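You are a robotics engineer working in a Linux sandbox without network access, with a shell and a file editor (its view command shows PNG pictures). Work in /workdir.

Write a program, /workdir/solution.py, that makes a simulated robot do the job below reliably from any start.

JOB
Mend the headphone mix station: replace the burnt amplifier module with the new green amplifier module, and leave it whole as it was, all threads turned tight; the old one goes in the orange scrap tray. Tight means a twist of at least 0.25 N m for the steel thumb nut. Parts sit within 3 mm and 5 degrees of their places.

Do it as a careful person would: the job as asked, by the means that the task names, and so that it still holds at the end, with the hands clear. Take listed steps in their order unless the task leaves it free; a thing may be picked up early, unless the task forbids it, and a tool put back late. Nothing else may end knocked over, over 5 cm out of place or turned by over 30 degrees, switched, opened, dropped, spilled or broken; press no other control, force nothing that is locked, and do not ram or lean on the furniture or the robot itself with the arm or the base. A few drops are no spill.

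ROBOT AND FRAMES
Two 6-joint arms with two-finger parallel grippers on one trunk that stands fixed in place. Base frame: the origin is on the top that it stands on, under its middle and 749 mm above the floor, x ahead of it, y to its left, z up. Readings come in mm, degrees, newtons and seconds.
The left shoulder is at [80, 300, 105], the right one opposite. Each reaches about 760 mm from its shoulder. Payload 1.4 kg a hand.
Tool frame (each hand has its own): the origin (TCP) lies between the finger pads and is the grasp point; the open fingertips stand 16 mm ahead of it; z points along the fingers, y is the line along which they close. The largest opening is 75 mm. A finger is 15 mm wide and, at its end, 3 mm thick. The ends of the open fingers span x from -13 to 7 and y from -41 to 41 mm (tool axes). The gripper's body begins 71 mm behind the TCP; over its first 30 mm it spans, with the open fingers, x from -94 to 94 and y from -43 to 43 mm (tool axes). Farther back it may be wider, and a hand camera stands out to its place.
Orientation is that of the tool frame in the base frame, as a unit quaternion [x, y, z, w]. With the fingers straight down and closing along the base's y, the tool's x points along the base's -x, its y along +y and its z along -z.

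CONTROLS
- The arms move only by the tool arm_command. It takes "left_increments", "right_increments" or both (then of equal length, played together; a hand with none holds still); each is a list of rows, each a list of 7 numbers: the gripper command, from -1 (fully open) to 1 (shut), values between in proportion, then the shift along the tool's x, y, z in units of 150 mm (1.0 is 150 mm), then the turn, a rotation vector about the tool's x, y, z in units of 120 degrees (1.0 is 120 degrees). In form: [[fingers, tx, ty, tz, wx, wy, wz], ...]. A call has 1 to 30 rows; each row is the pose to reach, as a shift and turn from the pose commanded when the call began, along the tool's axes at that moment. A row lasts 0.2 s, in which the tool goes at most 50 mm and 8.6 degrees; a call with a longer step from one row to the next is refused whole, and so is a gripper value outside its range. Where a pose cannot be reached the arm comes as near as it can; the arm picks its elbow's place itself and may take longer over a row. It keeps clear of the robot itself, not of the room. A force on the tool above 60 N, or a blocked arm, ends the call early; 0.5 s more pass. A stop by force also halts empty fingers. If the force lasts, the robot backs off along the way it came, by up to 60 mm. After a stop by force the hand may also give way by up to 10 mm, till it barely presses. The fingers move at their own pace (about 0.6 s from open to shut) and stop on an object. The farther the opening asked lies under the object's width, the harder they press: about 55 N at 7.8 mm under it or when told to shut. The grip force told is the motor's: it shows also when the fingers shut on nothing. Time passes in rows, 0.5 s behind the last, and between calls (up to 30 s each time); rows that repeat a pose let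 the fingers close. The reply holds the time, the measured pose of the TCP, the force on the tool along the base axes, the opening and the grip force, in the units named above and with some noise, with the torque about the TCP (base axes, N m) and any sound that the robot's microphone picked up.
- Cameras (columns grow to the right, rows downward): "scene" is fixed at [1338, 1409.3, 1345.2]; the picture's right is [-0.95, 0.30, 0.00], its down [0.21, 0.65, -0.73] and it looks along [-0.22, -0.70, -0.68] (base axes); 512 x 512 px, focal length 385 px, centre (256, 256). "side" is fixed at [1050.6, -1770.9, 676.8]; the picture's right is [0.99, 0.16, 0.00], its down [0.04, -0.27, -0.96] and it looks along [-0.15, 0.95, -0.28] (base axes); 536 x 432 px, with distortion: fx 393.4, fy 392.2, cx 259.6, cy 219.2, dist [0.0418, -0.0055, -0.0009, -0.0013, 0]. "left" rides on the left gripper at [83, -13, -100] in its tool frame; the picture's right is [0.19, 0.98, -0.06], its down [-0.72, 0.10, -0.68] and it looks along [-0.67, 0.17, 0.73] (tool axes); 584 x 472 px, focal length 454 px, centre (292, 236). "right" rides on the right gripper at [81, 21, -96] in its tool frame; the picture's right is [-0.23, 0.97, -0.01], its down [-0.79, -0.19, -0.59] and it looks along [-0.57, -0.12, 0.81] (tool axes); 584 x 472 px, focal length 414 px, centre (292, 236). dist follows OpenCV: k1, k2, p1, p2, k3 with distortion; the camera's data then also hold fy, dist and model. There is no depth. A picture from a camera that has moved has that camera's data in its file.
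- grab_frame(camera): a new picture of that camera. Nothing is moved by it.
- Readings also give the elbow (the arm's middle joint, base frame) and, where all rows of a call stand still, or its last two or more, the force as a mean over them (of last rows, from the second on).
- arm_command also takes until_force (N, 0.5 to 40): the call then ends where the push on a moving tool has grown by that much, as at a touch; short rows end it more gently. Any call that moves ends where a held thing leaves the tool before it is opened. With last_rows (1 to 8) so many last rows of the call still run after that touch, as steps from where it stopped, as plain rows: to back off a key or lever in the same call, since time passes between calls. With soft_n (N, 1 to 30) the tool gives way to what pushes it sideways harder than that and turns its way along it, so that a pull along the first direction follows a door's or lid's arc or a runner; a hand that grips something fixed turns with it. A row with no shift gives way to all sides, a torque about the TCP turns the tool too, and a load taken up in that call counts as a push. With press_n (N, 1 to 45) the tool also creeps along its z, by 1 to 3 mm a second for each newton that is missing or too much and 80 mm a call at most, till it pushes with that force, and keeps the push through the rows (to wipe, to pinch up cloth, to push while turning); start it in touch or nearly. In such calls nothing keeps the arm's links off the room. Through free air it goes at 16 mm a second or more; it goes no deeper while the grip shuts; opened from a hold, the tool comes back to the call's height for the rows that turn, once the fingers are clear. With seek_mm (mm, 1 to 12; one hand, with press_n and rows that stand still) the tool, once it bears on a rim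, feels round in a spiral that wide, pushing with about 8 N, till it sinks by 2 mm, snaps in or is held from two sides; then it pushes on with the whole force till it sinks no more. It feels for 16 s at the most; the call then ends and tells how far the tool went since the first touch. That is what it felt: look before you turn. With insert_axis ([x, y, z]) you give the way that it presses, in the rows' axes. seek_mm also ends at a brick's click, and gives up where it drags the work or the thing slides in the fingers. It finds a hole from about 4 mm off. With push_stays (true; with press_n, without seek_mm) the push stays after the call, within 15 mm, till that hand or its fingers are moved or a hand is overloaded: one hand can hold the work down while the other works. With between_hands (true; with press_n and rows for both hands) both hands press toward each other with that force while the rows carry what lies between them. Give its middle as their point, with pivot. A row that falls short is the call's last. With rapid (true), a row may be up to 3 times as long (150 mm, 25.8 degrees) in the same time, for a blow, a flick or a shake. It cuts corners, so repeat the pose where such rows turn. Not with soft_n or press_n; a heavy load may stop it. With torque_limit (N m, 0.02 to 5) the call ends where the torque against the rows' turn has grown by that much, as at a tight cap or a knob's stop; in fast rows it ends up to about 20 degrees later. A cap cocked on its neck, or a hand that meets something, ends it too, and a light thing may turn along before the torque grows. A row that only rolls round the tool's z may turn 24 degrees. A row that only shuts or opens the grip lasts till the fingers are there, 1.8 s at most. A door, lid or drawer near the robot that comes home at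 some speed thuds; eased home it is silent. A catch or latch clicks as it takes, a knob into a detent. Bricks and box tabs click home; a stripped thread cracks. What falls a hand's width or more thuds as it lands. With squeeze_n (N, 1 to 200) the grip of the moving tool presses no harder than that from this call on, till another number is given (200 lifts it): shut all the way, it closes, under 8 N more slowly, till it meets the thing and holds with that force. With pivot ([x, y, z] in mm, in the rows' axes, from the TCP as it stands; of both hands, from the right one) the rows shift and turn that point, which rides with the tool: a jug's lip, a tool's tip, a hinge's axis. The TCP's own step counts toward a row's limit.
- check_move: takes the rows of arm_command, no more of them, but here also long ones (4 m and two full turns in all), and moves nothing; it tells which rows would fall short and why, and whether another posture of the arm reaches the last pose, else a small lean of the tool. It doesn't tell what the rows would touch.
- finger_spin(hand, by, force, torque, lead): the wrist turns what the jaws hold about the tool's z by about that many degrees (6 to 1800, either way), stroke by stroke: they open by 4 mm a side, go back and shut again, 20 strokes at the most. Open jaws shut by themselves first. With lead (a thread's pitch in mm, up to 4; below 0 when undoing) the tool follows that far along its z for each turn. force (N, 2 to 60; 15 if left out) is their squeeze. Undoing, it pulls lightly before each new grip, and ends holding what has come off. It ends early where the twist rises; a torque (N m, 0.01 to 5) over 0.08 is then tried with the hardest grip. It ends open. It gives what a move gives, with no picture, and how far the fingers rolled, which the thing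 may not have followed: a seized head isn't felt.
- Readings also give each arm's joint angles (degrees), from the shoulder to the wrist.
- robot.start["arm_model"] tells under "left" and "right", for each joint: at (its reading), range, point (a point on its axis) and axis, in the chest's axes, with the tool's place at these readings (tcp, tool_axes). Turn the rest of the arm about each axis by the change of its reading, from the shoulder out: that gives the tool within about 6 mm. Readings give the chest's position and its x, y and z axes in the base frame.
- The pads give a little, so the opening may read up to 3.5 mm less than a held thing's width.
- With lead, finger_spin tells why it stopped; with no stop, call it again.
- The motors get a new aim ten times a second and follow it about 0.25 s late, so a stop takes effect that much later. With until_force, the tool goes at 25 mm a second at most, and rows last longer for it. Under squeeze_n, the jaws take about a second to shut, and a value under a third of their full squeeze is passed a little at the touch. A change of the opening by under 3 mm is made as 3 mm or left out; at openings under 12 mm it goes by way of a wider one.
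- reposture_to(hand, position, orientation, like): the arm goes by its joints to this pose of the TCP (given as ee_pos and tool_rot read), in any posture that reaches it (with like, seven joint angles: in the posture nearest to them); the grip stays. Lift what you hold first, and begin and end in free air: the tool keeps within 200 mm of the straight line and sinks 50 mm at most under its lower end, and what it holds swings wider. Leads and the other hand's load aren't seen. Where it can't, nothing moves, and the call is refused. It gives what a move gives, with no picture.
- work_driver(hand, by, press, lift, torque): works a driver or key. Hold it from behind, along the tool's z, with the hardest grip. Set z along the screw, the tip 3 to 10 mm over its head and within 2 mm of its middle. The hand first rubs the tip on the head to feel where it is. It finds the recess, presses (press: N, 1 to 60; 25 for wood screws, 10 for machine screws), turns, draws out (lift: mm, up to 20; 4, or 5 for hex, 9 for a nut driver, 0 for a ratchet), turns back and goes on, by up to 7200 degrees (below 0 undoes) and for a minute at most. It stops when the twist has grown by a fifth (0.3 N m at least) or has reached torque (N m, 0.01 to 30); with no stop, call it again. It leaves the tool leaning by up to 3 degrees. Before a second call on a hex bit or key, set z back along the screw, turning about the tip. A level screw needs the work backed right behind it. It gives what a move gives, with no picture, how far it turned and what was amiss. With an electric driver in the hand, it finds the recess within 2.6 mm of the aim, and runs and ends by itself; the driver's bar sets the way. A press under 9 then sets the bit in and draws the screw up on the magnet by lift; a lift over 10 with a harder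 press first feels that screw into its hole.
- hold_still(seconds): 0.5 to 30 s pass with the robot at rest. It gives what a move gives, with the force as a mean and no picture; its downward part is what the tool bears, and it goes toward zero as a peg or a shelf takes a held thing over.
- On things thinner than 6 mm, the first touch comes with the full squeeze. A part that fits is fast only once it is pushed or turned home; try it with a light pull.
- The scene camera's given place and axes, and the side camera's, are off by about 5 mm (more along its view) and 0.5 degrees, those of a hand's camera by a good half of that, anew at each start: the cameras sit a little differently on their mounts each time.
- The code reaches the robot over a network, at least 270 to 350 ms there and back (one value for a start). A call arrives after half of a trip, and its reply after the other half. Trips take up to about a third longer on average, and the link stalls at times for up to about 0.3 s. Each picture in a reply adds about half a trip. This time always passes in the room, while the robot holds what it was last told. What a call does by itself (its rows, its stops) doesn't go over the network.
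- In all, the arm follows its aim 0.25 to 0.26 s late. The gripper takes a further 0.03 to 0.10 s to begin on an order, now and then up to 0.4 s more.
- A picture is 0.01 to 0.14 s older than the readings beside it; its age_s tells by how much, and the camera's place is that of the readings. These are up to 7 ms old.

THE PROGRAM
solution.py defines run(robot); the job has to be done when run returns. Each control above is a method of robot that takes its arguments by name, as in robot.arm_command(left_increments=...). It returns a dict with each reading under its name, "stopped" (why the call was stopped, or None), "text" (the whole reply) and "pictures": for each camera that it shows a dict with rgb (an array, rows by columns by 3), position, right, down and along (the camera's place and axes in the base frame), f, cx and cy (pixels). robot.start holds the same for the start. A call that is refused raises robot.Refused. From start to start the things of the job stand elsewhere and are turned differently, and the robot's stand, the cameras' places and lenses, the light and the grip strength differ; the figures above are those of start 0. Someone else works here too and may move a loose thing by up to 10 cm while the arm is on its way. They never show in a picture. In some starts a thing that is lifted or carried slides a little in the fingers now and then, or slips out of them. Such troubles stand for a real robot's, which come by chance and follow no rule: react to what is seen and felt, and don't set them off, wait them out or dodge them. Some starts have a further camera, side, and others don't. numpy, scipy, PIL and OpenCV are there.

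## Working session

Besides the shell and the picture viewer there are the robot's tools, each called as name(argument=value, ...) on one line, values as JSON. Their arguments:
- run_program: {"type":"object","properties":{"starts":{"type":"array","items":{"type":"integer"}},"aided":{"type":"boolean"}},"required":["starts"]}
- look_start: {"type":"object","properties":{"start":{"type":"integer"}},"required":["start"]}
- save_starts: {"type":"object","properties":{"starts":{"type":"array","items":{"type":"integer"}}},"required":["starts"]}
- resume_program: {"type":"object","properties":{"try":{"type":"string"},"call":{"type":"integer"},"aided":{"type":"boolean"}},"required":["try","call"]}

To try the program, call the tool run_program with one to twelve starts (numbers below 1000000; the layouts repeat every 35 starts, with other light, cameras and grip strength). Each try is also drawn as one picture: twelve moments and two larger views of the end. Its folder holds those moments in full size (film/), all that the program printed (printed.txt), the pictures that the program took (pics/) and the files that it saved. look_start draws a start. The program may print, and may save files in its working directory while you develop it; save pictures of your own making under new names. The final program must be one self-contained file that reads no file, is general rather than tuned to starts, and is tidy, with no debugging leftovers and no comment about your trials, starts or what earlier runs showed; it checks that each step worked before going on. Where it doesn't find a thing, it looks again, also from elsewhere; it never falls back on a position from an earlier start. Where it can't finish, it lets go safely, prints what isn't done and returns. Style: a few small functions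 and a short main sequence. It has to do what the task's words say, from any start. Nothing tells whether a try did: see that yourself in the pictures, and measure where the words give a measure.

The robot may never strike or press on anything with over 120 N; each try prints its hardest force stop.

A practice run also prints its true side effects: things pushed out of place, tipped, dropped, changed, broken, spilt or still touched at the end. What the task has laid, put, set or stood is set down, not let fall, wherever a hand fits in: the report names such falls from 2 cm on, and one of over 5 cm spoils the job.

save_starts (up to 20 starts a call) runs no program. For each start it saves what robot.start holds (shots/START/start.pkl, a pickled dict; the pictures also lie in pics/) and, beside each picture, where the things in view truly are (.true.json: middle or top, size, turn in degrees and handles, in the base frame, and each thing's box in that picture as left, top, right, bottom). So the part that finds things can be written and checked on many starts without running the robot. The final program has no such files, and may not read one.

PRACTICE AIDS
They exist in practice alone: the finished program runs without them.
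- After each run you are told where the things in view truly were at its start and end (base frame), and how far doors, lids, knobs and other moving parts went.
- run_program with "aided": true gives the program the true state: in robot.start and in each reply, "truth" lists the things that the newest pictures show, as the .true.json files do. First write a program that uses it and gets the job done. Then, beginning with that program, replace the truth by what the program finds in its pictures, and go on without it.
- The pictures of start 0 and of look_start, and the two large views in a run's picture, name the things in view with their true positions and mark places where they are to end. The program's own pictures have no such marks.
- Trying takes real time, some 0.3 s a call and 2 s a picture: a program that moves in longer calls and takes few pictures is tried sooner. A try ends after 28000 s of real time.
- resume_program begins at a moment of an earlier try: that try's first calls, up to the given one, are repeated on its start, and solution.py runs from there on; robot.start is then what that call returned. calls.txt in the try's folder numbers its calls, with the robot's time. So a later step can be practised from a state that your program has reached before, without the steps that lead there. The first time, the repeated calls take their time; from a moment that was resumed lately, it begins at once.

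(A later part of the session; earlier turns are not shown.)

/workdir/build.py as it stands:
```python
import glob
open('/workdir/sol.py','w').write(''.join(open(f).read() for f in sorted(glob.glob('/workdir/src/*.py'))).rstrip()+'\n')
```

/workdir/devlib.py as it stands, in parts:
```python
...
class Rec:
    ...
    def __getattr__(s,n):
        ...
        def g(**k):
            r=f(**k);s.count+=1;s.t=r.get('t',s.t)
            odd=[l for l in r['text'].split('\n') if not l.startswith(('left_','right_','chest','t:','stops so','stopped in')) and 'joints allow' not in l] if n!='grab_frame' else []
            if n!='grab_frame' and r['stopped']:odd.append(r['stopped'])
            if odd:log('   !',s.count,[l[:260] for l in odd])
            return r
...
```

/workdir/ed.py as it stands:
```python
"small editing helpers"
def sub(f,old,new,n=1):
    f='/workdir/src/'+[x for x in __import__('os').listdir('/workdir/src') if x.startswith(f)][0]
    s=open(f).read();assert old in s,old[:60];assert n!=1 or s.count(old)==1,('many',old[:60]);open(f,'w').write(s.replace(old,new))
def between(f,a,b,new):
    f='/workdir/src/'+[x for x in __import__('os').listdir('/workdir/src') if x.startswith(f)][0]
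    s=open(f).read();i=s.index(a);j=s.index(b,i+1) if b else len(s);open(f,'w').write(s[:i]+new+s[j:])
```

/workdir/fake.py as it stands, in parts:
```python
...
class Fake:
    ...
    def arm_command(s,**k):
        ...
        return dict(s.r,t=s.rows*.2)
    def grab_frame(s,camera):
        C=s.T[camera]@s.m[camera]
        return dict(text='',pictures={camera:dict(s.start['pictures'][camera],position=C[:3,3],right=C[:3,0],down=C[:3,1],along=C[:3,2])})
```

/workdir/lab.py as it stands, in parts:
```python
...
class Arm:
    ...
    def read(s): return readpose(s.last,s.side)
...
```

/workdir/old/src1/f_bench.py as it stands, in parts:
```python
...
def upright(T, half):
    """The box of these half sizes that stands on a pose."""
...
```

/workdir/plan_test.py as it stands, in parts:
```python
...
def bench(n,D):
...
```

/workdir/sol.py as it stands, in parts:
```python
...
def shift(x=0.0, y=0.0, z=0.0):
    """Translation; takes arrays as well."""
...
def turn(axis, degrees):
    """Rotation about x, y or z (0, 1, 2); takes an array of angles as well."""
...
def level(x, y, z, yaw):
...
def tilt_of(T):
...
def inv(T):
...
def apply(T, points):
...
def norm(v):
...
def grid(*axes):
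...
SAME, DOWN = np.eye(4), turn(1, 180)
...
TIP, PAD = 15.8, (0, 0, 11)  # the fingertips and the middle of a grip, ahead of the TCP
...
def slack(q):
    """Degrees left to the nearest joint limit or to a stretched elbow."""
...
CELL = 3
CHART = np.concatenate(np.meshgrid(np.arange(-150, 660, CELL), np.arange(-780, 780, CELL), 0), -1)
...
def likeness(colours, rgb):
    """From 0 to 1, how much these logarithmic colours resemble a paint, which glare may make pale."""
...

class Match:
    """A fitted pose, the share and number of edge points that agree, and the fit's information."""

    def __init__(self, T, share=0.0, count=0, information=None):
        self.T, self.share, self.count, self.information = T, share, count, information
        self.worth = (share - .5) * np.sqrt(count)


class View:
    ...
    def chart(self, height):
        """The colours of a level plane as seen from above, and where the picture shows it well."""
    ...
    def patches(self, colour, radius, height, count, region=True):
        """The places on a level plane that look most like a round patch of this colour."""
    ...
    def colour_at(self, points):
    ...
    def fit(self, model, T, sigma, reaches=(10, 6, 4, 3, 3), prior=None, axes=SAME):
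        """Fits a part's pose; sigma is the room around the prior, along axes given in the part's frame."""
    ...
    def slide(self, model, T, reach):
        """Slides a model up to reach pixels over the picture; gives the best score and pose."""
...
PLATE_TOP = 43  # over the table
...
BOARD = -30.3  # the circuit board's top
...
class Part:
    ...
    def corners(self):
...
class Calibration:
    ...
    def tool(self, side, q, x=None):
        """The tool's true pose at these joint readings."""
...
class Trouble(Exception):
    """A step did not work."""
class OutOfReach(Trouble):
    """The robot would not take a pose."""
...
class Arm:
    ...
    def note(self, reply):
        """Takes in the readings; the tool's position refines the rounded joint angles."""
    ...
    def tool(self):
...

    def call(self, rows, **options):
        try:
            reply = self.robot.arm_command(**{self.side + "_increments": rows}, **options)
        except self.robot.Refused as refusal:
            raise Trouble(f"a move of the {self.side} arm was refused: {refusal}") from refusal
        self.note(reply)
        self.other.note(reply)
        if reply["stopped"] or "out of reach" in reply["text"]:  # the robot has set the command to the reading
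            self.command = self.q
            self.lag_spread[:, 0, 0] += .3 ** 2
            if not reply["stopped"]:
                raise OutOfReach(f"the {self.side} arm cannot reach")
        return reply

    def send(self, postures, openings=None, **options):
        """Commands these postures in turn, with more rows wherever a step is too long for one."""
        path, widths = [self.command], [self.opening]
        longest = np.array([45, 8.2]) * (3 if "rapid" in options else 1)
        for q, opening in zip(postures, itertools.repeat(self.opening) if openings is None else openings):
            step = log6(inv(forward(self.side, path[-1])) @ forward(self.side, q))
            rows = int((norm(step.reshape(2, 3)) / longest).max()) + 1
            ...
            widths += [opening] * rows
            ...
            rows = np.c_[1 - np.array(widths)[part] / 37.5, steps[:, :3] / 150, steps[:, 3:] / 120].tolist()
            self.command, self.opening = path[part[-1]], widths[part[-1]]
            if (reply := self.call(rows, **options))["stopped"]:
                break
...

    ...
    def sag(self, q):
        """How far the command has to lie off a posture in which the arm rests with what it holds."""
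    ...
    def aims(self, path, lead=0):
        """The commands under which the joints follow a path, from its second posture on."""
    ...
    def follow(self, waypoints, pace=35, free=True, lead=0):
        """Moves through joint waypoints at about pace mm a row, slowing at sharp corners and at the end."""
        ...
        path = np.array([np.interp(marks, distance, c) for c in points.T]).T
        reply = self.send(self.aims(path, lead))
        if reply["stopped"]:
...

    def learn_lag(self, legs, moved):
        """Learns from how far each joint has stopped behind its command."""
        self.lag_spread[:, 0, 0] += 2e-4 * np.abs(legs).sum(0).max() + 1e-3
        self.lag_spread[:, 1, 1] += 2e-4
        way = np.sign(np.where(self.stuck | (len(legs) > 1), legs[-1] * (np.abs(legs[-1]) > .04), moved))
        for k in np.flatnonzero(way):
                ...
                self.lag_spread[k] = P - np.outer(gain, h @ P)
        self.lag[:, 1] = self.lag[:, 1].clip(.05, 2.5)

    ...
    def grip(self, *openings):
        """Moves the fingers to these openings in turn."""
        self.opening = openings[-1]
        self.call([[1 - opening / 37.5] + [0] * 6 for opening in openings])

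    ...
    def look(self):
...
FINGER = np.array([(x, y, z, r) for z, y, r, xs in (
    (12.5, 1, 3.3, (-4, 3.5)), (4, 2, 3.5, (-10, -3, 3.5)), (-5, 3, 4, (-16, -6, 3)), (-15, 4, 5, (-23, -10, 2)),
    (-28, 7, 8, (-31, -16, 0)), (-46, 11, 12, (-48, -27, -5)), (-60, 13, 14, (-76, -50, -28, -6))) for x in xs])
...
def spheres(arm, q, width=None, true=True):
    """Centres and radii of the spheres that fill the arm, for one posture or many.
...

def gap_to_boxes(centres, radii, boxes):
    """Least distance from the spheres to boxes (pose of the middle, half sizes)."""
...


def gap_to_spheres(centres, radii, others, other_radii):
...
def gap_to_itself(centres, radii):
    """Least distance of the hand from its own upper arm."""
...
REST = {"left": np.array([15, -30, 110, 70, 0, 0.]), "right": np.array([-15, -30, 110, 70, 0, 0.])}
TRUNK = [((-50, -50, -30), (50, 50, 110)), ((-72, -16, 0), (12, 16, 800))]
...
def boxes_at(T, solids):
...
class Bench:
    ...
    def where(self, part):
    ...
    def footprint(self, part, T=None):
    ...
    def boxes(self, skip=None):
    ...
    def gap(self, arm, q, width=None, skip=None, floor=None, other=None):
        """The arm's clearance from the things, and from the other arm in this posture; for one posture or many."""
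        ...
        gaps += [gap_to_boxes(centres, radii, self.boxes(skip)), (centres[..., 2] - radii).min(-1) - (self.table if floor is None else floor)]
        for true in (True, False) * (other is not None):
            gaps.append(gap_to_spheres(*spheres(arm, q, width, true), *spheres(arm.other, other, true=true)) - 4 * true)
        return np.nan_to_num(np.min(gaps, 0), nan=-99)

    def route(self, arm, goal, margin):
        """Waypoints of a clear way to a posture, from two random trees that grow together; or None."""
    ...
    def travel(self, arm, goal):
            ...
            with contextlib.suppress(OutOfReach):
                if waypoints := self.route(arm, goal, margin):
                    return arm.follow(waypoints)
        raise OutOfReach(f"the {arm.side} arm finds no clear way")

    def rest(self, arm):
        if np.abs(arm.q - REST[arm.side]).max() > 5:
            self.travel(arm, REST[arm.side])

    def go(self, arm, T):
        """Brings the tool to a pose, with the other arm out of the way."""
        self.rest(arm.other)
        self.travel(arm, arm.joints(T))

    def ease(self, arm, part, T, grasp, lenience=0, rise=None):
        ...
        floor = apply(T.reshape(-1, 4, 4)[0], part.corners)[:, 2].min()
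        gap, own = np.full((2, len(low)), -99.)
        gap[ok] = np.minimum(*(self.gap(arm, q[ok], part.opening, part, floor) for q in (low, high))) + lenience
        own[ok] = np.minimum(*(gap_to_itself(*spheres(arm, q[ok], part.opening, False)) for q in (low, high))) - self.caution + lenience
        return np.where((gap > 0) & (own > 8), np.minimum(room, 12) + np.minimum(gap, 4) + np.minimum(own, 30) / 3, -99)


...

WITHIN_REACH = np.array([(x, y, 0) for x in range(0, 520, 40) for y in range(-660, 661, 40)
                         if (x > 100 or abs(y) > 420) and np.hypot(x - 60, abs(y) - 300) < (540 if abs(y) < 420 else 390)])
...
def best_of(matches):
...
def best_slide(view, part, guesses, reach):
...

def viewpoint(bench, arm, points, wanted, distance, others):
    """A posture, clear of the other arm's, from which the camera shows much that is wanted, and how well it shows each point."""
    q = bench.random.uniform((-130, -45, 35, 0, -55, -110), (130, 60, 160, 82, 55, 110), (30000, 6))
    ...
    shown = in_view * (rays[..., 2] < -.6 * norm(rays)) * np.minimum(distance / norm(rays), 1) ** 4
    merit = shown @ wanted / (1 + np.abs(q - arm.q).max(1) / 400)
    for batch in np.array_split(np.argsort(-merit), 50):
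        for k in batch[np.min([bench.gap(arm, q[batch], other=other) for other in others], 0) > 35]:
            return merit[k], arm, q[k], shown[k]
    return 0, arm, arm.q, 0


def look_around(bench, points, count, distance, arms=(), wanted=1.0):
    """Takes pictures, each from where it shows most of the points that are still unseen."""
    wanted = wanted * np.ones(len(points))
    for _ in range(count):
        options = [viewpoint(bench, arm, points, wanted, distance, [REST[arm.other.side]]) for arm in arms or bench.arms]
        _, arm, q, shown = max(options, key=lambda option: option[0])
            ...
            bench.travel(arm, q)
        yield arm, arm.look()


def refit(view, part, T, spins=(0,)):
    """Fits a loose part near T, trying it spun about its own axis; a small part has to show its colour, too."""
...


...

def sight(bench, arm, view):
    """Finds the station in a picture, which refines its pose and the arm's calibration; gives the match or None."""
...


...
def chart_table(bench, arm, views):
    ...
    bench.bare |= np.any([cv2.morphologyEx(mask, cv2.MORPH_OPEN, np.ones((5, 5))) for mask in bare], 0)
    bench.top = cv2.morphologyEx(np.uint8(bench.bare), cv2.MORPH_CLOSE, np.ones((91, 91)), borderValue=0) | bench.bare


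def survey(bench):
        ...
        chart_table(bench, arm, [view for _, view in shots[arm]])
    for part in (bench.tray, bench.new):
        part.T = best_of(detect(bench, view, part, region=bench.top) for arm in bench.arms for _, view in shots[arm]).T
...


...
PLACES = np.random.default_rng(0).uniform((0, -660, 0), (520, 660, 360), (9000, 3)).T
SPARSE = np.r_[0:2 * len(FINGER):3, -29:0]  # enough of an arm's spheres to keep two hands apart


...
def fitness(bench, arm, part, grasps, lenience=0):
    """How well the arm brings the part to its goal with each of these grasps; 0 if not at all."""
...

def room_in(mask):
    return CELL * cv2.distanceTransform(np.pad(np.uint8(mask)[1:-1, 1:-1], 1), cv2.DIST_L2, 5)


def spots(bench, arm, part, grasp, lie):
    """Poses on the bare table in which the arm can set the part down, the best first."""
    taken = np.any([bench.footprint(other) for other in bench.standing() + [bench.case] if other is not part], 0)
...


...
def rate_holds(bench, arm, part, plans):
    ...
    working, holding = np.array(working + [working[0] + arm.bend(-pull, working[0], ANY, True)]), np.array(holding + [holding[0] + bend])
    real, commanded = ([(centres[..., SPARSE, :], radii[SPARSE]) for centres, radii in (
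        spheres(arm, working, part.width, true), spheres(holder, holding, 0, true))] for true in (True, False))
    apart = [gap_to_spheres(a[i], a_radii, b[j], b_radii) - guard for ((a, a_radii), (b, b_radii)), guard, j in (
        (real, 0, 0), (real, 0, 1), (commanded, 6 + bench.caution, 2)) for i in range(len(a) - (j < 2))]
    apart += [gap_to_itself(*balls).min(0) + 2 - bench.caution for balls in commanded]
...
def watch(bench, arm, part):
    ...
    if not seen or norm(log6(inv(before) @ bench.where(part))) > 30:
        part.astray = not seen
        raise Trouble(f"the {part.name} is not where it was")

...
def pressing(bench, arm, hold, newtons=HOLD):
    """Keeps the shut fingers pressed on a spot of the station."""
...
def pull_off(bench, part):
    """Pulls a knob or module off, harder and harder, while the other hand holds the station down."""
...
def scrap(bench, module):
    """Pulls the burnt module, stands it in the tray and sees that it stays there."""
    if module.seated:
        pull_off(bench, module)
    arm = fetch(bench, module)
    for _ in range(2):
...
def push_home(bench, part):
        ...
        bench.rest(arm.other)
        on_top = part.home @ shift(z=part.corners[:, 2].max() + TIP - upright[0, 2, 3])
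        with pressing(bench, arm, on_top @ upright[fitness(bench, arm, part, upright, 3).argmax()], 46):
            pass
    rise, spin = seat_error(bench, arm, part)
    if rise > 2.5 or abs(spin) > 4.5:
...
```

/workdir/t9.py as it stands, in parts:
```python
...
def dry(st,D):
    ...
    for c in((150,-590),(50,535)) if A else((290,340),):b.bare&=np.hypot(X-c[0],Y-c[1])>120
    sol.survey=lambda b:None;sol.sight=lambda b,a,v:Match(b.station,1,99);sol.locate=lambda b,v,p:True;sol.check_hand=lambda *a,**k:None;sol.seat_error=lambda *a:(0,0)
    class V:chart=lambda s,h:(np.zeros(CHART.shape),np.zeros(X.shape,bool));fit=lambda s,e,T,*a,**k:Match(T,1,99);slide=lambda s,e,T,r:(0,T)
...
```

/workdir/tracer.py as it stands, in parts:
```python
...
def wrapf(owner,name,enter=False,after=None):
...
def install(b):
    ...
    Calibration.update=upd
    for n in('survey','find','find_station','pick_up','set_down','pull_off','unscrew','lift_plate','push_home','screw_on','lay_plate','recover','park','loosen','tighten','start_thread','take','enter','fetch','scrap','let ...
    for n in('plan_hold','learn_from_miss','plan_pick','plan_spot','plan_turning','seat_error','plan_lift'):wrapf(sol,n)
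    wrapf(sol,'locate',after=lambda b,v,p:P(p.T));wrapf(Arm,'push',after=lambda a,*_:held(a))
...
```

```bash
cd /workdir && cat > x.py <<'E'
from ed import *
between('e_','    def call(self, rows','    def send(','''    def call(self, rows, command, opening, checked=False, **options):
        """Sends rows that end at this posture and opening; checked ones only if the robot would reach them all."""
        rows = {self.side + "_increments": rows}
        try:
            if checked and "fall short" in self.robot.check_move(**rows)["text"]:
                raise OutOfReach(f"the {self.side} arm would not reach")
            reply = self.robot.arm_command(**rows, **options)
        except self.robot.Refused as refusal:
            raise Trouble(f"a move of the {self.side} arm was refused: {refusal}") from refusal
        self.command, self.opening, short = command, opening, "out of reach" in reply["text"]
        for arm in (self, self.other):
            arm.note(reply)
            if reply["stopped"] or short and arm is self:  # the robot has set the command to the reading
                arm.command = arm.q
                arm.lag_spread[:, 0, 0] += .3 ** 2
        if short and not reply["stopped"]:
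            raise OutOfReach(f"the {self.side} arm cannot reach")
        return reply

''')
sub('e_','''            self.command, self.opening = path[part[-1]], widths[part[-1]]
            if (reply := self.call(rows, **options))["stopped"]:''','''            if (reply := self.call(rows, path[part[-1]], widths[part[-1]], **options))["stopped"]:''')
sub('e_','''        self.opening = openings[-1]
        self.call([[1 - opening / 37.5] + [0] * 6 for opening in openings])''','''        self.call([[1 - opening / 37.5] + [0] * 6 for opening in openings], self.command, openings[-1])''')
sub('e_','reply = self.send(self.aims(path, lead))','reply = self.send(self.aims(path, lead), checked=distance[-1] > 20)')
sub('e_','''        """Learns from how far each joint has stopped behind its command."""
''','''        """Learns from how far each joint has stopped behind its command."""
        if np.abs(self.command - self.q - self.sag(self.q)).max() > 4:
            raise Trouble(f"the {self.side} arm is held up")
''')
sub('e_','self.lag[:, 1] = self.lag[:, 1].clip(.05, 2.5)','self.lag = self.lag.clip((-1.8, .05), (1.8, 2))')
sub('f_','''        for true in (True, False) * (other is not None):
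            gaps.append(gap_to_spheres(*spheres(arm, q, width, true), *spheres(arm.other, other, true=true)) - 4 * true)
        return np.nan_to_num(np.min(gaps, 0), nan=-99)
''','''        if other is not None:
            gaps += [gap_to_spheres(centres, radii, *spheres(arm.other, other)) - 4, self.guard(arm, q, width, other)]
        return np.nan_to_num(np.min(gaps, 0), nan=-99)

    def guard(self, arm, q, width, other):
        """The arm's clearance from the rest of the robot, as the robot's own guard sees it."""
        (centres, radii), others = (sparse(*spheres(*args, true=False)) for args in ((arm, q, width), (arm.other, other)))
        trunk = gap_to_boxes(centres, radii, boxes_at(SAME, TRUNK))
        return np.min([gap_to_itself(centres, radii) + 6, trunk, gap_to_spheres(centres, radii, *others)], 0) - self.caution
''')
sub('f_','''                if waypoints := self.route(arm, goal, margin):
                    return arm.follow(waypoints)
        raise OutOfReach(f"the {arm.side} arm finds no clear way")
''','''                if waypoints := self.route(arm, goal, margin):
                    return arm.follow(waypoints)
            if self.guard(arm, arm.q, None, arm.other.q) < 20 or slack(arm.command) < 0:
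                self.back_away(arm)
        raise OutOfReach(f"the {arm.side} arm finds no clear way")

    def back_away(self, arm):
        """Takes a short step that widens the arm's clearance."""
        steps = self.random.normal(0, 1.5, (200, 6))
        merit = sum(self.gap(arm, arm.q + share * steps, other=arm.other.q) for share in (.3, .6, 1))
        with contextlib.suppress(OutOfReach):
            arm.send([arm.q + arm.sag(arm.q) + steps[np.argmax(merit + 20 * np.minimum(slack(arm.q + steps), 1))]])
''')
sub('f_','''        own[ok] = np.minimum(*(gap_to_itself(*spheres(arm, q[ok], part.opening, False)) for q in (low, high))) - self.caution + lenience
        return np.where((gap > 0) & (own > 8), np.minimum(room, 12) + np.minimum(gap, 4) + np.minimum(own, 30) / 3, -99)''',
'''        guard[ok] = np.minimum(*(self.guard(arm, q[ok], part.opening, REST[arm.other.side]) for q in (low, high))) + lenience - 6
        return np.where((gap > 0) & (guard > 8), np.minimum(room, 12) + np.minimum(gap, 4) + np.minimum(guard, 30) / 3, -99)''')
sub('f_','gap, own = np.full','gap, guard = np.full')
sub('e_','''def gap_to_boxes(''','''def sparse(centres, radii):
    """Enough of an arm's spheres to keep it off the other arm."""
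    some = np.r_[0:2 * len(FINGER):3, 2 * len(FINGER):len(radii)]
    return centres[..., some, :], radii[some]


def gap_to_boxes(''')
sub('h_',"SPARSE = np.r_[0:2 * len(FINGER):3, -29:0]  # enough of an arm's spheres to keep two hands apart\n",'')
sub('h_','''    real, commanded = ([(centres[..., SPARSE, :], radii[SPARSE]) for centres, radii in (
        spheres(arm, working, part.width, true), spheres(holder, holding, 0, true))] for true in (True, False))
''','''    real, commanded = ([sparse(*spheres(arm, working, part.width, true)), sparse(*spheres(holder, holding, 0, true))]
                       for true in (True, False))
''')
sub('h_','''(real, 0, 0), (real, 0, 1), (commanded, 6 + bench.caution, 2))''','''(real, 0, 0), (real, 0, 1), (commanded, 2 + bench.caution, 0), (commanded, 6 + bench.caution, 2))''')

# seeing
sub('g_','for x in range(0, 520, 40)','for x in range(-80, 520, 40)')
sub('g_','''def viewpoint(bench, arm, points, wanted, distance, others):
    """A posture, clear of the other arm's, from which the camera shows much that is wanted, and how well it shows each point."""''',
'''def viewpoint(bench, arm, points, wanted, distance, others, visited=()):
    """A new posture, clear of the other arm's, from which the camera shows much that is wanted, and how well it shows each point."""''')
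sub('g_','''    merit = shown @ wanted / (1 + np.abs(q - arm.q).max(1) / 400)
''','''    merit = shown @ wanted / (1 + np.abs(q - arm.q).max(1) / 400)
    for camera in visited:
        merit *= np.clip(norm((cameras - camera)[:, :3, 3]) / 80, .3, 1)
''')
sub('g_','''    wanted = wanted * np.ones(len(points))
''','''    wanted, visited = wanted * np.ones(len(points)), []
''')
sub('g_','[REST[arm.other.side]]) for arm','[REST[arm.other.side]], visited) for arm')
sub('g_','''        yield arm, arm.look()
''','''        visited.append(bench.calibration.tool(arm.side, q) @ arm.mount)
        yield arm, arm.look()
''')
between('g_','def refit(','def sight(','''def on_seat(bench, part, T):
    off = apply(inv(bench.station @ part.home), T[:3, 3])
    return norm(off[:2]) < 5 and abs(off[2]) < part.entry + 3 and tilt_of(T) < 12


def can_rest(bench, part, T):
    """Whether a small part can lie like that: on something, and not within anything."""
    middle = apply(T, part.patch[0])
    on_case = np.all(np.abs(apply(inv(bench.station), middle)[:2]) < (110, 65))
    free = gap_to_boxes(middle[None], 5, bench.boxes(part)) > 0 or on_seat(bench, part, T)
    return free and -3 < middle[2] - bench.table < 38 + PLATE_TOP * on_case


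def refit(bench, view, part, T, spins=(0,)):
    """Fits a loose part near T, trying it spun about its own axis; a small part has to show its colour, too."""
    sigma = [10, 10, 10, part.slant, part.slant, 10] if tilt_of(T) < 10 else [10] * 6
    match = view.fit(part.edges, T, sigma, (8, 5, 4, 3, 3))
    match = best_of([match] + [view.fit(part.edges, match.T @ turn(2, spin), sigma, (4, 3, 3)) for spin in spins])
    middle, radius = part.patch
    colour = view.colour_at(apply(match.T, middle + grid(*[(-.45, 0, .45)] * 3).T * radius))
    return match if part not in bench.small or likeness(colour, part.colour) > .3 and can_rest(bench, part, match.T) else Match(T)


def detect(bench, view, part, heights, region=True):
    """The best match for a part that lies at one of these heights over the table, in a region of the chart."""
    (middle, radius), matches = part.patch, []
    for height in heights:
        for place in view.patches(part.colour, radius, bench.table + height + middle[2], 1 + 3 // len(heights), region):
            reach = .8 * radius * view.f / norm(place - view.camera[:3, 3]) + 6
            for lie in part.lies:
                guesses = level(*place, np.arange(0, 360, 10)) @ lie @ inv(shift(*middle))
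                matches.append(refit(bench, view, part, best_slide(view, part, guesses, reach)))
    matches.sort(key=lambda match: match.worth)
    return best_of(refit(bench, view, part, match.T, part.spins) for match in matches[-5:])


def track(bench, view, part, T):
    """The best match for a part that lies much as at T."""
    guesses = [shift(*k * (view.camera - T)[:3, 3]) @ T for k in (0, -.08, .08)]
    return best_of(refit(bench, view, part, view.slide(part.edges, guess, 45)[1], part.spins) for guess in guesses)


def detect_near(bench, view, part, T):
    """The best match for a part that lies near T, on whichever face."""
    middle = apply(T, part.patch[0])
    return detect(bench, view, part, [middle[2] - part.patch[0][2] - bench.table], norm((CHART - middle)[..., :2]) < 30)


def locate(bench, view, part):
    """Refines the pose of a loose part; tells whether it is still about where it was."""
    match = track(bench, view, part, part.T)
    if match.share < .8 or tilt_of(match.T) > 30:
        fresh = detect_near(bench, view, part, part.T)
        match = fresh if fresh.worth > match.worth + .6 else match
    if match.worth > 1.3:
        part.T = match.T
    return match.worth > 1.3


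def agree(bench, part, a, b):
    """Whether two matches are good, and show the same."""
    near = norm(apply(a.T, part.patch[0]) - apply(b.T, part.patch[0])) < 6 + .4 * part.patch[1] and tilt_of(inv(a.T) @ b.T) < 20
    return near and min(a.worth, b.worth) > 1.1 and a.share + b.share > 1.5 - .025 * bench.caution


def confirm(bench, part, T):
    """Tells whether two close looks from different sides show a loose part near T, and notes how it lies."""
    views, guesses = [], []
    for _, view in look_around(bench, apply(T, part.corners), 4, 190):
        views.append(view)
        guesses += [match.T for match in (track(bench, view, part, T), detect_near(bench, view, part, T)) if match.worth > 1.1]
        pairs = [pair for guess in guesses for pair in itertools.combinations([track(bench, view, part, guess) for view in views], 2)
                 if agree(bench, part, *pair)]
        if pairs:
            part.T, part.astray = best_of(max(pairs, key=lambda pair: pair[0].worth + pair[1].worth)).T, False
        if pairs or len(guesses) < 2 * len(views) - 3:
            break
    return bool(pairs)


def search(bench, part, around, views=()):
    """Searches these pictures for a loose part, and then new ones, first around a place and then farther off."""
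    points = WITHIN_REACH + (0, 0, bench.table)
    further = look_around(bench, points, 16, 330, wanted=.01 + np.exp(-norm((points - around[:3, 3])[:, :2]) / 70))
    levels = [(4, room_in(~bench.top) < 80), (PLATE_TOP + BOARD * (not bench.plate.seated), bench.footprint(bench.case))]
    matches, wrong = [], []
    for count, batch in enumerate(itertools.chain([views], ([view] for _, view in further))):
        matches += [detect(bench, view, part, [height], region) for view in batch for height, region in levels]
        match = best_of(match for match in matches if match.worth > max(2.5 - .2 * count, 1.2)
                        and all(norm((match.T - other.T)[:3, 3]) > 25 or match.worth > other.worth + .3 for other in wrong))
        if match.T is not None:
            if confirm(bench, part, match.T):
                return
            wrong.append(match)
    raise Trouble(f"the {part.name} is nowhere to be seen")


def find(bench, part):
    """Looks at a loose part from near by, and searches if it is not where it was."""
    if not confirm(bench, part, part.T):
        search(bench, part, part.T)
    if part in bench.small and on_seat(bench, part, part.T):
        part.seated, part.rise = True, max((part.T - bench.station @ part.home)[2, 3] - 1, 0)
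        raise Trouble(f"the {part.name} is on its seat")


''')
between('g_','    for part in (bench.tray, bench.new):',None,'''    views = [view for arm in bench.arms for _, view in shots[arm]]
    search(bench, bench.tray, bench.station, views)
    search(bench, bench.new, bench.tray.T, views)


''')
sub('g_','borderValue=0) | bench.bare','borderValue=0) + bench.bare > 0')
between('h_','def room_in(','def spots(','')
sub('b_','''class Match:''','''def room_in(mask):
    """How far each cell of the chart lies within a mask."""
    return CELL * cv2.distanceTransform(np.pad(np.uint8(mask)[1:-1, 1:-1], 1), cv2.DIST_L2, 5)


class Match:''')
sub('i_','        part.astray = not seen\n','        part.astray = not part.seated\n')
sub('i_','''shift(z=part.corners[:, 2].max() + TIP - upright[0, 2, 3])
        with pressing(bench, arm, on_top @ upright[fitness(bench, arm, part, upright, 3).argmax()], 46):
            pass
''','''shift(z=part.rise + part.corners[:, 2].max() + TIP - upright[0, 2, 3])
        with pressing(bench, arm, on_top @ upright[fitness(bench, arm, part, upright, 3).argmax()], 46):
            part.rise = 0
''')
E
python x.py && python build.py && grep -n "astray" src/*.py | cut -c1-170
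```

```text
src/c_parts.py:52:        self.T, self.astray = None, not seated  # where it lies loose, and whether that needs a fresh look
src/f_bench.py:52:        part.T, part.seated, part.astray = self.where(part), False, True
src/g_seeing.py:126:            part.T, part.astray = best_of(max(pairs, key=lambda pair: pair[0].worth + pair[1].worth)).T, False
src/h_planning.py:67:    part.astray = True
src/i_handling.py:9:        part.astray = not part.seated
src/i_handling.py:41:    part.T, part.astray, arm.part = bench.where(part), False, None
src/i_handling.py:74:        if part.astray:
```

```bash
cd /workdir && cat > x.py <<'E'
from ed import *
sub('i_','''    if module.seated:
        pull_off(bench, module)
''','''    if bench.tray.astray:
        find(bench, bench.tray)
    if module.seated:
        pull_off(bench, module)
''')
s=open('fake.py').read()
s=s.replace("    def grab_frame","    def check_move(s,**k):s.rows+=2;return dict(text='t:',stopped=None)\n    def grab_frame");open('fake.py','w').write(s)
s=open('devlib.py').read()
s=s.replace("'stops so','stopped in'","'stops so','stopped in','every row is'");open('devlib.py','w').write(s)
s=open('tracer.py').read()
s=s.replace("'survey','find',","'survey','search','find',").replace("for n in('plan_hold',","wrapf(Bench,'back_away',True)\n    for n in('track','detect_near','confirm','plan_hold',");open('tracer.py','w').write(s)
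s=open('t9.py').read()
s=s.replace("sol.locate=lambda b,v,p:True;","sol.locate=lambda b,v,p:True;b.tray.astray=b.new.astray=False;");open('t9.py','w').write(s)
E
python x.py && python build.py; export OMP_NUM_THREADS=1; (timeout 570 python t9.py 3 9 25 19 36 49 > /tmp/a.txt 2>&1) & timeout 570 python t9.py 26 33 30 29 22 1 > /tmp/b.txt 2>&1; wait; cat /tmp/a.txt /tmp/b.txt
```

```text
3 0 55 54 47 52 56 (r1.00) 152 (r0.88) (l1.00) 155 29 83 38 50 (r1.00) 164 (r0.95) (l1.00) 162 37 34 40 35 38 total 1280 cpu 71
9 0 56 53 50 49 48 (r0.82) (l-1.26) 161 (r1.00) 156 34 50 49 48 (r0.82) (l-1.27) 173 (r1.00) 159 40 37 32 31 33 total 1261 cpu 76
25 0 63 59 55 57 49 (r1.00) 158 (l1.00) 158 28 64 41 53 (r1.00) 161 (l1.00) 157 44 43 39 37 42 total 1310 cpu 61
19 0 50 46 48 58 48 (r1.00) 180 (r0.82) (l1.00) 153 35 97 51 58 (r1.00) 186 (r0.82) (l1.00) 150 43 33 35 31 29 total 1331 cpu 67
36 0 60 52 52 48 50 (r0.83) (l-3.25) 164 (r1.00) 151 28 57 104 45 (r0.87) (l-3.28) 168 (r1.00) 165 41 40 32 32 31 total 1320 cpu 70
49 0 53 52 46 45 51 (r1.00) 152 (l0.91) (r-9.00) 159 33 [put the burnt module in the scrap tray: the station cannot be held down] total 619 cpu 42
26 0 53 60 49 50 52 (r1.00) 144 (l0.26) (r-1.50) 282 35 [put the burnt module in the scrap tray: the station cannot be held down] total 751 cpu 49
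33 0 58 50 44 45 48 (r1.00) 147 (r1.00) 150 28 58 44 44 (r1.00) 166 (r1.00) 165 33 32 40 34 41 total 1225 cpu 62
30 0 54 45 45 57 50 (r1.00) 245 (l1.00) 160 29 58 34 54 (r1.00) 255 (l1.00) 159 40 34 33 33 33 total 1418 cpu 59
29 0 57 49 51 43 44 (r1.00) 154 (r1.00) 154 27 91 36 48 (r1.00) 160 (r1.00) 166 40 31 31 33 43 total 1261 cpu 61
22 0 58 49 47 47 51 (r1.00) 149 (r0.90) (l-2.22) 155 27 83 55 64 (r1.00) 162 (r0.83) (l-2.23) 167 42 32 32 34 35 total 1290 cpu 67
1 0 60 49 49 49 55 (r0.86) (l-3.25) 153 (r1.00) 151 28 62 62 42 (r0.84) (l-3.28) 174 (r1.00) 173 42 33 31 36 30 total 1278 cpu 67
```

run_program(starts=[9,61,84,71])

```text
start 9: the program ran to its end; ended at 1570 s after 902 calls; force stops 0; side effects: none; picture: runs/047_start9/film.png
truly, at the start (base frame, mm): mix station case middle [279.0, -213.0, 22.0], turned -74.0 degrees; mix station faceplate middle [279.0, -213.0, 44.0], turned -74.0 degrees; green amplifier module middle [37.0, -467.0, 13.0], turned 89.0 degrees; steel thumb nut middle [336.0, -286.0, 43.0], turned -74.0 degrees; red level knob middle [225.0, -141.0, 48.0], turned -74.0 degrees; yellow level knob middle [237.0, -181.0, 48.0], turned -74.0 degrees; green level knob middle [248.0, -222.0, 48.0], turned -74.0 degrees; blue level knob middle [260.0, -262.0, 48.0], turned -74.0 degrees; white level knob middle [272.0, -302.0, 48.0], turned -74.0 degrees; orange scrap tray top [172.0, -488.0, 6.0], turned -87.0 degrees; care kit leaflet middle [581.0, 270.0, 227.0], turned -85.0 degrees; pink polishing cloth middle [239.0, 356.0, 11.0], its own corners [[219.0, 466.0, -6.0], [244.0, 374.0, -7.0], [333.0, 306.0, -7.0], [143.0, 333.0, -7.0]], 32% lying open; mix station leaflet middle [621.0, -178.0,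 227.0], turned -85.0 degrees; orange scrap tray middle [172.0, -488.0, 13.0], turned -87.0 degrees; grey spares board middle [130.0, -492.0, 1.0], turned -86.0 degrees; box leaflet middle [660.0, -627.0, 227.0], turned -85.0 degrees
truly, at the end (base frame, mm): mix station case middle [278.0, -211.0, 22.0], turned -73.0 degrees; mix station faceplate middle [278.0, -212.0, 44.0], turned -73.0 degrees; green amplifier module middle [300.0, -204.0, 18.0], turned -73.0 degrees; steel thumb nut middle [285.0, -119.0, 43.0], turned -69.0 degrees; steel thumb nut middle [211.0, 13.0, 0.0], turned -6.0 degrees; red level knob middle [229.0, -56.0, 4.0], turned -75.0 degrees; yellow level knob middle [386.0, -121.0, 4.0], turned -70.0 degrees; green level knob middle [416.0, -234.0, 4.0], turned -75.0 degrees; blue level knob middle [391.0, -174.0, 4.0], turned -75.0 degrees; white level knob middle [436.0, -288.0, 4.0], turned -127.0 degrees; burnt amplifier module middle [170.0, -489.0, 18.0], turned 64.0 degrees; orange scrap tray top [172.0, -488.0, 6.0], turned -87.0 degrees; orange scrap tray middle [172.0, -488.0, 13.0], turned -87.0 degrees; grey spares board middle [130.0, -492.0, 1.0], turned -86.0 degrees; mix station leaflet middle [621.0, -178.0, 227.0], turned -85.0 degrees
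FAILED 13 screw the right thumb nut tight the left arm is held up

start 61: the program ran to its end; ended at 2068 s after 1341 calls; force stops 0; side effects: none; picture: runs/047_start61/film.png
truly, at the start (base frame, mm): mix station case middle [343.0, -46.0, 27.0], turned 23.0 degrees; mix station faceplate middle [343.0, -46.0, 50.0], turned 23.0 degrees; green amplifier module middle [394.0, 331.0, 19.0], turned -6.0 degrees; steel thumb nut middle [251.0, -48.0, 49.0], turned 23.0 degrees; steel thumb nut middle [409.0, 19.0, 49.0], turned 23.0 degrees; red level knob middle [278.0, -108.0, 54.0], turned 23.0 degrees; yellow level knob middle [317.0, -92.0, 54.0], turned 23.0 degrees; green level knob middle [356.0, -76.0, 54.0], turned 23.0 degrees; blue level knob middle [394.0, -59.0, 54.0], turned 23.0 degrees; white level knob middle [433.0, -43.0, 54.0], turned 23.0 degrees; orange scrap tray top [279.0, 329.0, 11.0], turned 87.0 degrees; grey spares board middle [319.0, 281.0, 6.0], turned 90.0 degrees; orange scrap tray middle [279.0, 329.0, 18.0], turned 87.0 degrees; pink polishing cloth middle [120.0, -553.0, 17.0], its own corners [[125.0, -665.0, 0.0], [112.0, -570.0, -1.0], [33.0, -490.0, -1.0], [218.0, -543.0, -1.0]], 32% lying open; yellow kids t-shirt middle [100.0, 571.0, 30.0], its own corners (two of the hem, then the upper outer ends) [[180.0, 572.0, 0.0], [107.0, 567.0, 0.0], [56.0, 672.0, -1.0], [152.0, 492.0, -1.0]], the middle of its top edge [18.0, 597.0, 3.0], 20% lying open
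truly, at the end (base frame, mm): mix station case middle [356.0, -48.0, 27.0], turned 26.0 degrees; mix station faceplate middle [356.0, -49.0, 50.0], turned 25.0 degrees; green amplifier module middle [346.0, -27.0, 24.0], turned 26.0 degrees; steel thumb nut middle [264.0, -55.0, 49.0], turned 36.0 degrees; steel thumb nut middle [419.0, 19.0, 53.0], turned 73.0 degrees; red level knob middle [188.0, -137.0, 9.0], turned 60.0 degrees; yellow level knob middle [349.0, -171.0, 9.0], turned 49.0 degrees; green level knob middle [341.0, -255.0, 9.0], turned 11.0 degrees; blue level knob middle [257.0, -207.0, 9.0], turned 111.0 degrees; orange scrap tray top [279.0, 329.0, 11.0], turned 87.0 degrees; grey spares board middle [319.0, 281.0, 6.0], turned 90.0 degrees; pink polishing cloth middle [120.0, -553.0, 17.0], its own corners [[125.0, -665.0, 0.0], [112.0, -570.0, -1.0], [33.0, -490.0, -1.0], [218.0, -543.0, -1.0]], 32% lying open; orange scrap tray middle [279.0, 329.0, 18.0], turned 87.0 degrees
FAILED 13 screw the right thumb nut tight the left arm finds no clear way

start 84: the program ran to its end; ended at 1835 s after 1084 calls; force stops 0; side effects: none; picture: runs/047_start84/film.png
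truly, at the start (base frame, mm): mix station case middle [403.0, -17.0, 21.0], turned 55.0 degrees; mix station faceplate middle [403.0, -17.0, 43.0], turned 55.0 degrees; green amplifier module middle [423.0, 359.0, 13.0], turned -134.0 degrees; steel thumb nut middle [325.0, -67.0, 42.0], turned 55.0 degrees; steel thumb nut middle [425.0, 73.0, 42.0], turned 55.0 degrees; red level knob middle [380.0, -104.0, 47.0], turned 55.0 degrees; yellow level knob middle [404.0, -70.0, 47.0], turned 55.0 degrees; green level knob middle [429.0, -36.0, 47.0], turned 55.0 degrees; blue level knob middle [453.0, -1.0, 47.0], turned 55.0 degrees; white level knob middle [478.0, 33.0, 47.0], turned 55.0 degrees; grey spares board middle [355.0, 294.0, 0.0], turned 104.0 degrees; orange scrap tray middle [270.0, 219.0, 12.0], turned -142.0 degrees; white fan box inner wall middle [389.0, 288.0, -174.0], turned to 0.0 degrees (shut 90.0, open 0.0); white fan box right front ear middle [335.0, 395.0, -174.0], turned to -0.0 degrees (shut 90.0, open 0.0); white fan box right side middle [241.0, 391.0, -174.0], turned to -0.0 degrees (shut 90.0, open 0.0); pink polishing cloth middle [195.0, -557.0, 10.0], its own corners [[210.0, -668.0, -7.0], [189.0, -576.0, -8.0], [103.0, -503.0, -8.0], [292.0, -538.0, -8.0]], 32% lying open
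truly, at the end (base frame, mm): mix station case middle [403.0, -17.0, 21.0], turned 55.0 degrees; mix station faceplate middle [403.0, -18.0, 43.0], turned 55.0 degrees; green amplifier module middle [383.0, -3.0, 17.0], turned 55.0 degrees; steel thumb nut middle [229.0, -9.0, -1.0], turned -156.0 degrees; steel thumb nut middle [219.0, -104.0, -1.0], turned -26.0 degrees; red level knob middle [292.0, 45.0, 3.0], turned 82.0 degrees; yellow level knob middle [229.0, 71.0, 3.0], turned 86.0 degrees; green level knob middle [327.0, 106.0, 3.0], turned 56.0 degrees; blue level knob middle [205.0, 132.0, 3.0], turned 93.0 degrees; white level knob middle [293.0, -157.0, 3.0], turned 15.0 degrees; orange scrap tray middle [270.0, 219.0, 12.0], turned -142.0 degrees; pink polishing cloth middle [195.0, -557.0, 10.0], its own corners [[210.0, -668.0, -7.0], [189.0, -576.0, -8.0], [103.0, -503.0, -8.0], [292.0, -538.0, -8.0]], 32% lying open; grey spares board middle [355.0, 294.0, 0.0], turned 104.0 degrees; white fan box inner wall middle [389.0, 288.0, -174.0], turned to 0.0 degrees (shut 90.0, open 0.0)
truly, parts that move: white fan box inner wall turns from 90 (shut) to 0 (open) degrees: 0 at the start, 0 to 0 on the way, 0 at the end; white fan box right front ear turns from 90 (shut) to 0 (open) degrees: -0 at the start, -0 to -0 on the way, -0 at the end; white fan box right side turns from 90 (shut) to 0 (open) degrees: -0 at the start, -0 to -0 on the way, -0 at the end; white fan box right back ear turns from 90 (shut) to 0 (open) degrees: 0 at the start, 0 to 0 on the way, 0 at the end; white fan box right lid wing turns from 90 (shut) to 0 (open) degrees: 0 at the start, 0 to 0 on the way, 0 at the end
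FAILED 12 screw the left thumb nut tight the station is not where it was

start 71: the program ran to its end; ended at 2138 s after 1298 calls; force stops 0; side effects: none; picture: runs/047_start71/film.png
truly, at the start (base frame, mm): mix station case middle [301.0, -195.0, 21.0], turned -93.0 degrees; mix station faceplate middle [301.0, -195.0, 44.0], turned -93.0 degrees; green amplifier module middle [10.0, -541.0, 7.0], turned 164.0 degrees; steel thumb nut middle [340.0, -112.0, 43.0], turned -93.0 degrees; steel thumb nut middle [330.0, -283.0, 43.0], turned -93.0 degrees; red level knob middle [274.0, -110.0, 48.0], turned -93.0 degrees; yellow level knob middle [272.0, -152.0, 48.0], turned -93.0 degrees; green level knob middle [269.0, -194.0, 48.0], turned -93.0 degrees; blue level knob middle [267.0, -235.0, 48.0], turned -93.0 degrees; white level knob middle [264.0, -277.0, 48.0], turned -93.0 degrees; orange scrap tray top [206.0, -527.0, 5.0], turned 15.0 degrees; pink polishing cloth middle [292.0, 290.0, 10.0], its own corners [[275.0, 401.0, -7.0], [298.0, 308.0, -7.0], [385.0, 237.0, -7.0], [196.0, 269.0, -7.0]], 32% lying open; care kit leaflet middle [631.0, 195.0, 227.0], turned -86.0 degrees; mix station leaflet middle [657.0, -246.0, 227.0], turned -88.0 degrees; orange scrap tray middle [206.0, -527.0, 12.0], turned 15.0 degrees; grey spares board middle [146.0, -541.0, 0.0], turned -84.0 degrees
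truly, at the end (base frame, mm): mix station case middle [302.0, -196.0, 21.0], turned -93.0 degrees; mix station faceplate middle [303.0, -197.0, 44.0], turned -93.0 degrees; green amplifier module middle [326.0, -198.0, 17.0], turned -93.0 degrees; steel thumb nut middle [342.0, -112.0, 43.0], turned 112.0 degrees; steel thumb nut middle [331.0, -284.0, 43.0], turned 8.0 degrees; red level knob middle [276.0, -111.0, 48.0], turned -94.0 degrees; yellow level knob middle [273.0, -152.0, 48.0], turned -94.0 degrees; green level knob middle [271.0, -194.0, 48.0], turned -93.0 degrees; blue level knob middle [268.0, -236.0, 48.0], turned -92.0 degrees; white level knob middle [266.0, -278.0, 48.0], turned -94.0 degrees; orange scrap tray top [206.0, -527.0, 5.0], turned 15.0 degrees; pink polishing cloth middle [292.0, 290.0, 10.0], its own corners [[275.0, 401.0, -7.0], [298.0, 308.0, -7.0], [385.0, 237.0, -7.0], [196.0, 269.0, -7.0]], 32% lying open; orange scrap tray middle [206.0, -527.0, 12.0], turned 15.0 degrees; grey spares board middle [146.0, -541.0, 0.0], turned -84.0 degrees; care kit leaflet middle [631.0, 195.0, 227.0], turned -86.0 degrees; mix station leaflet middle [657.0, -246.0, 227.0], turned -88.0 degrees
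```

```bash
cd /workdir && python sm.py 047 | cut -c1-1900
```

```text
### 047_start61 FAILED 13 screw the right thumb nut tight the left arm finds no clear way
0: 237s @0 | 1: 63s @110 | 2: 52s @151 | 3: 62s @188 | 4: 57s @233 | 5: 66s @272 | 6: 189s @312 | 7: 341s @406 X571 the left arm is held up; | 8: 40s @612 | 9: 291s @641 X697 the burnt module is not where it was; X718 the burnt module is not where it was; X739 the burnt module is not where it was; X760 the burnt module is not where it was; | 10: 58s td2 @809 l-0.48 s[0.93 0.31] | 11: 54s td1 @854 | 12: 204s td1 @897 !990 T s[-0.99 -6.29] | 13: 346s td1 @998 X1103 the left arm is held up; !1107 left row 2: joint 4 at its end (1 is at the shoulder); short by 6.0 mm an; !1108 left row 1: joint 4 at its end (1 is at the shoulder); short by 10.0 mm a; !1110 left row 1: joint 4 at its end (1 is at the shoulder); short by 11.0 mm a; !1113 left hand would fall short: row 1, 2, 3 (row 1: joint 4 at its end (1 is ; !1114 left hand would fall short: row 1, 2, 3 (row 1: joint 4 at its end (1 is ; !1115 left hand would fall short: row 1, 2, 3 (row 1: joint 4 at its end (1 is ; !1116 left hand would fall short: row 1, 2, 3 (row 1: joint 4 at its end (1 is ; ...
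### 047_start71 
0: 225s @0 | 1: 73s @107 | 2: 59s @154 | 3: 60s @194 | 4: 57s @236 | 5: 56s @277 | 6: 203s @315 | 7: 261s @417 X421 the right thumb nut is not where it was; X439 the right thumb nut is not where it was; | 8: 31s @552 | 9: 62s @577 | 10: 51s td1 @619 s[ 0.47 -0.01] | 11: 165s td8 @654 | 12: 223s td1 @807 !901 T s[-0.19 -3.18] | 13: 297s td1 @909 X912 the left arm is held up; X919 the left arm is held up; X922 the left arm is held up; X927 the left arm is held up; X930 the left arm is held up; X937 the left arm is held up; !939 left hand would fall short: row 1, 2 (row 1: the arm can't take that pose; !940 left hand would fall short: row 1, 2 (row 1: the arm can't take that pose; ... | 14: 141s td1 @1060 X1063 the left arm is held up; X1076 the left arm is held up; X1089 the left arm is held up; X1098 the left arm is held up; X1107 the left arm is held up; s[-1.11 -0.32] | 15: 38s td1 @1151 s[-0.98 -0.51] | 16: 42s td1 @1184 s[-0.92 0.37] | 17: 48s td1 @1220 s[-0.32 2.26] | 18: 37s td1 @1261 s[-0.63 -0.86]
### 047_start84 FAILED 12 screw the left thumb nut tight the station is not where it was
0: 227s @0 | 1: 70s @99 | 2: 63s @142 | 3: 59s @185 | 4: 61s @226 | 5: 72s @268 | 6: 197s @315 | 7: 411s @412 | 8: 44s @654 | 9: 81s @684 | 10: 44s td1 @734 s[0.7 1.32] | 11: 63s td1 @766 | 12: 427s @814 X832 the station is not where it was; X870 the station is not where it was; X907 the station is not where it was; X944 the station is not where it was; X984 the station is not where it was; X1024 the station is not where it was; X1065 the station is not where it was;
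### 047_start9 FAILED 13 screw the right thumb nut tight the left arm is held up
0: 206s @0 | 1: 68s @99 | 2: 61s @139 | 3: 59s @178 | 4: 66s @218 | 5: 68s @262 | 6: 207s @309 | 7: 197s @407 | 8: 42s @505 | 9: 114s @532 | 10: 114s td1 @609 X631 the new module has slid in the fingers; s[ 0.78 -0.49] | 11: 55s td1 @699 | 12: 217s td1 @745 !832 T s[ 0.43 -4.17] | 13: 90s @840 X845 the left arm is held up; X850 the left arm is held up; X853 the left arm is held up; X858 the left arm is held up; X861 the left arm is held up; X866 the left arm is held up; X869 the left arm is held up; X876 the left arm is held up; ...
```

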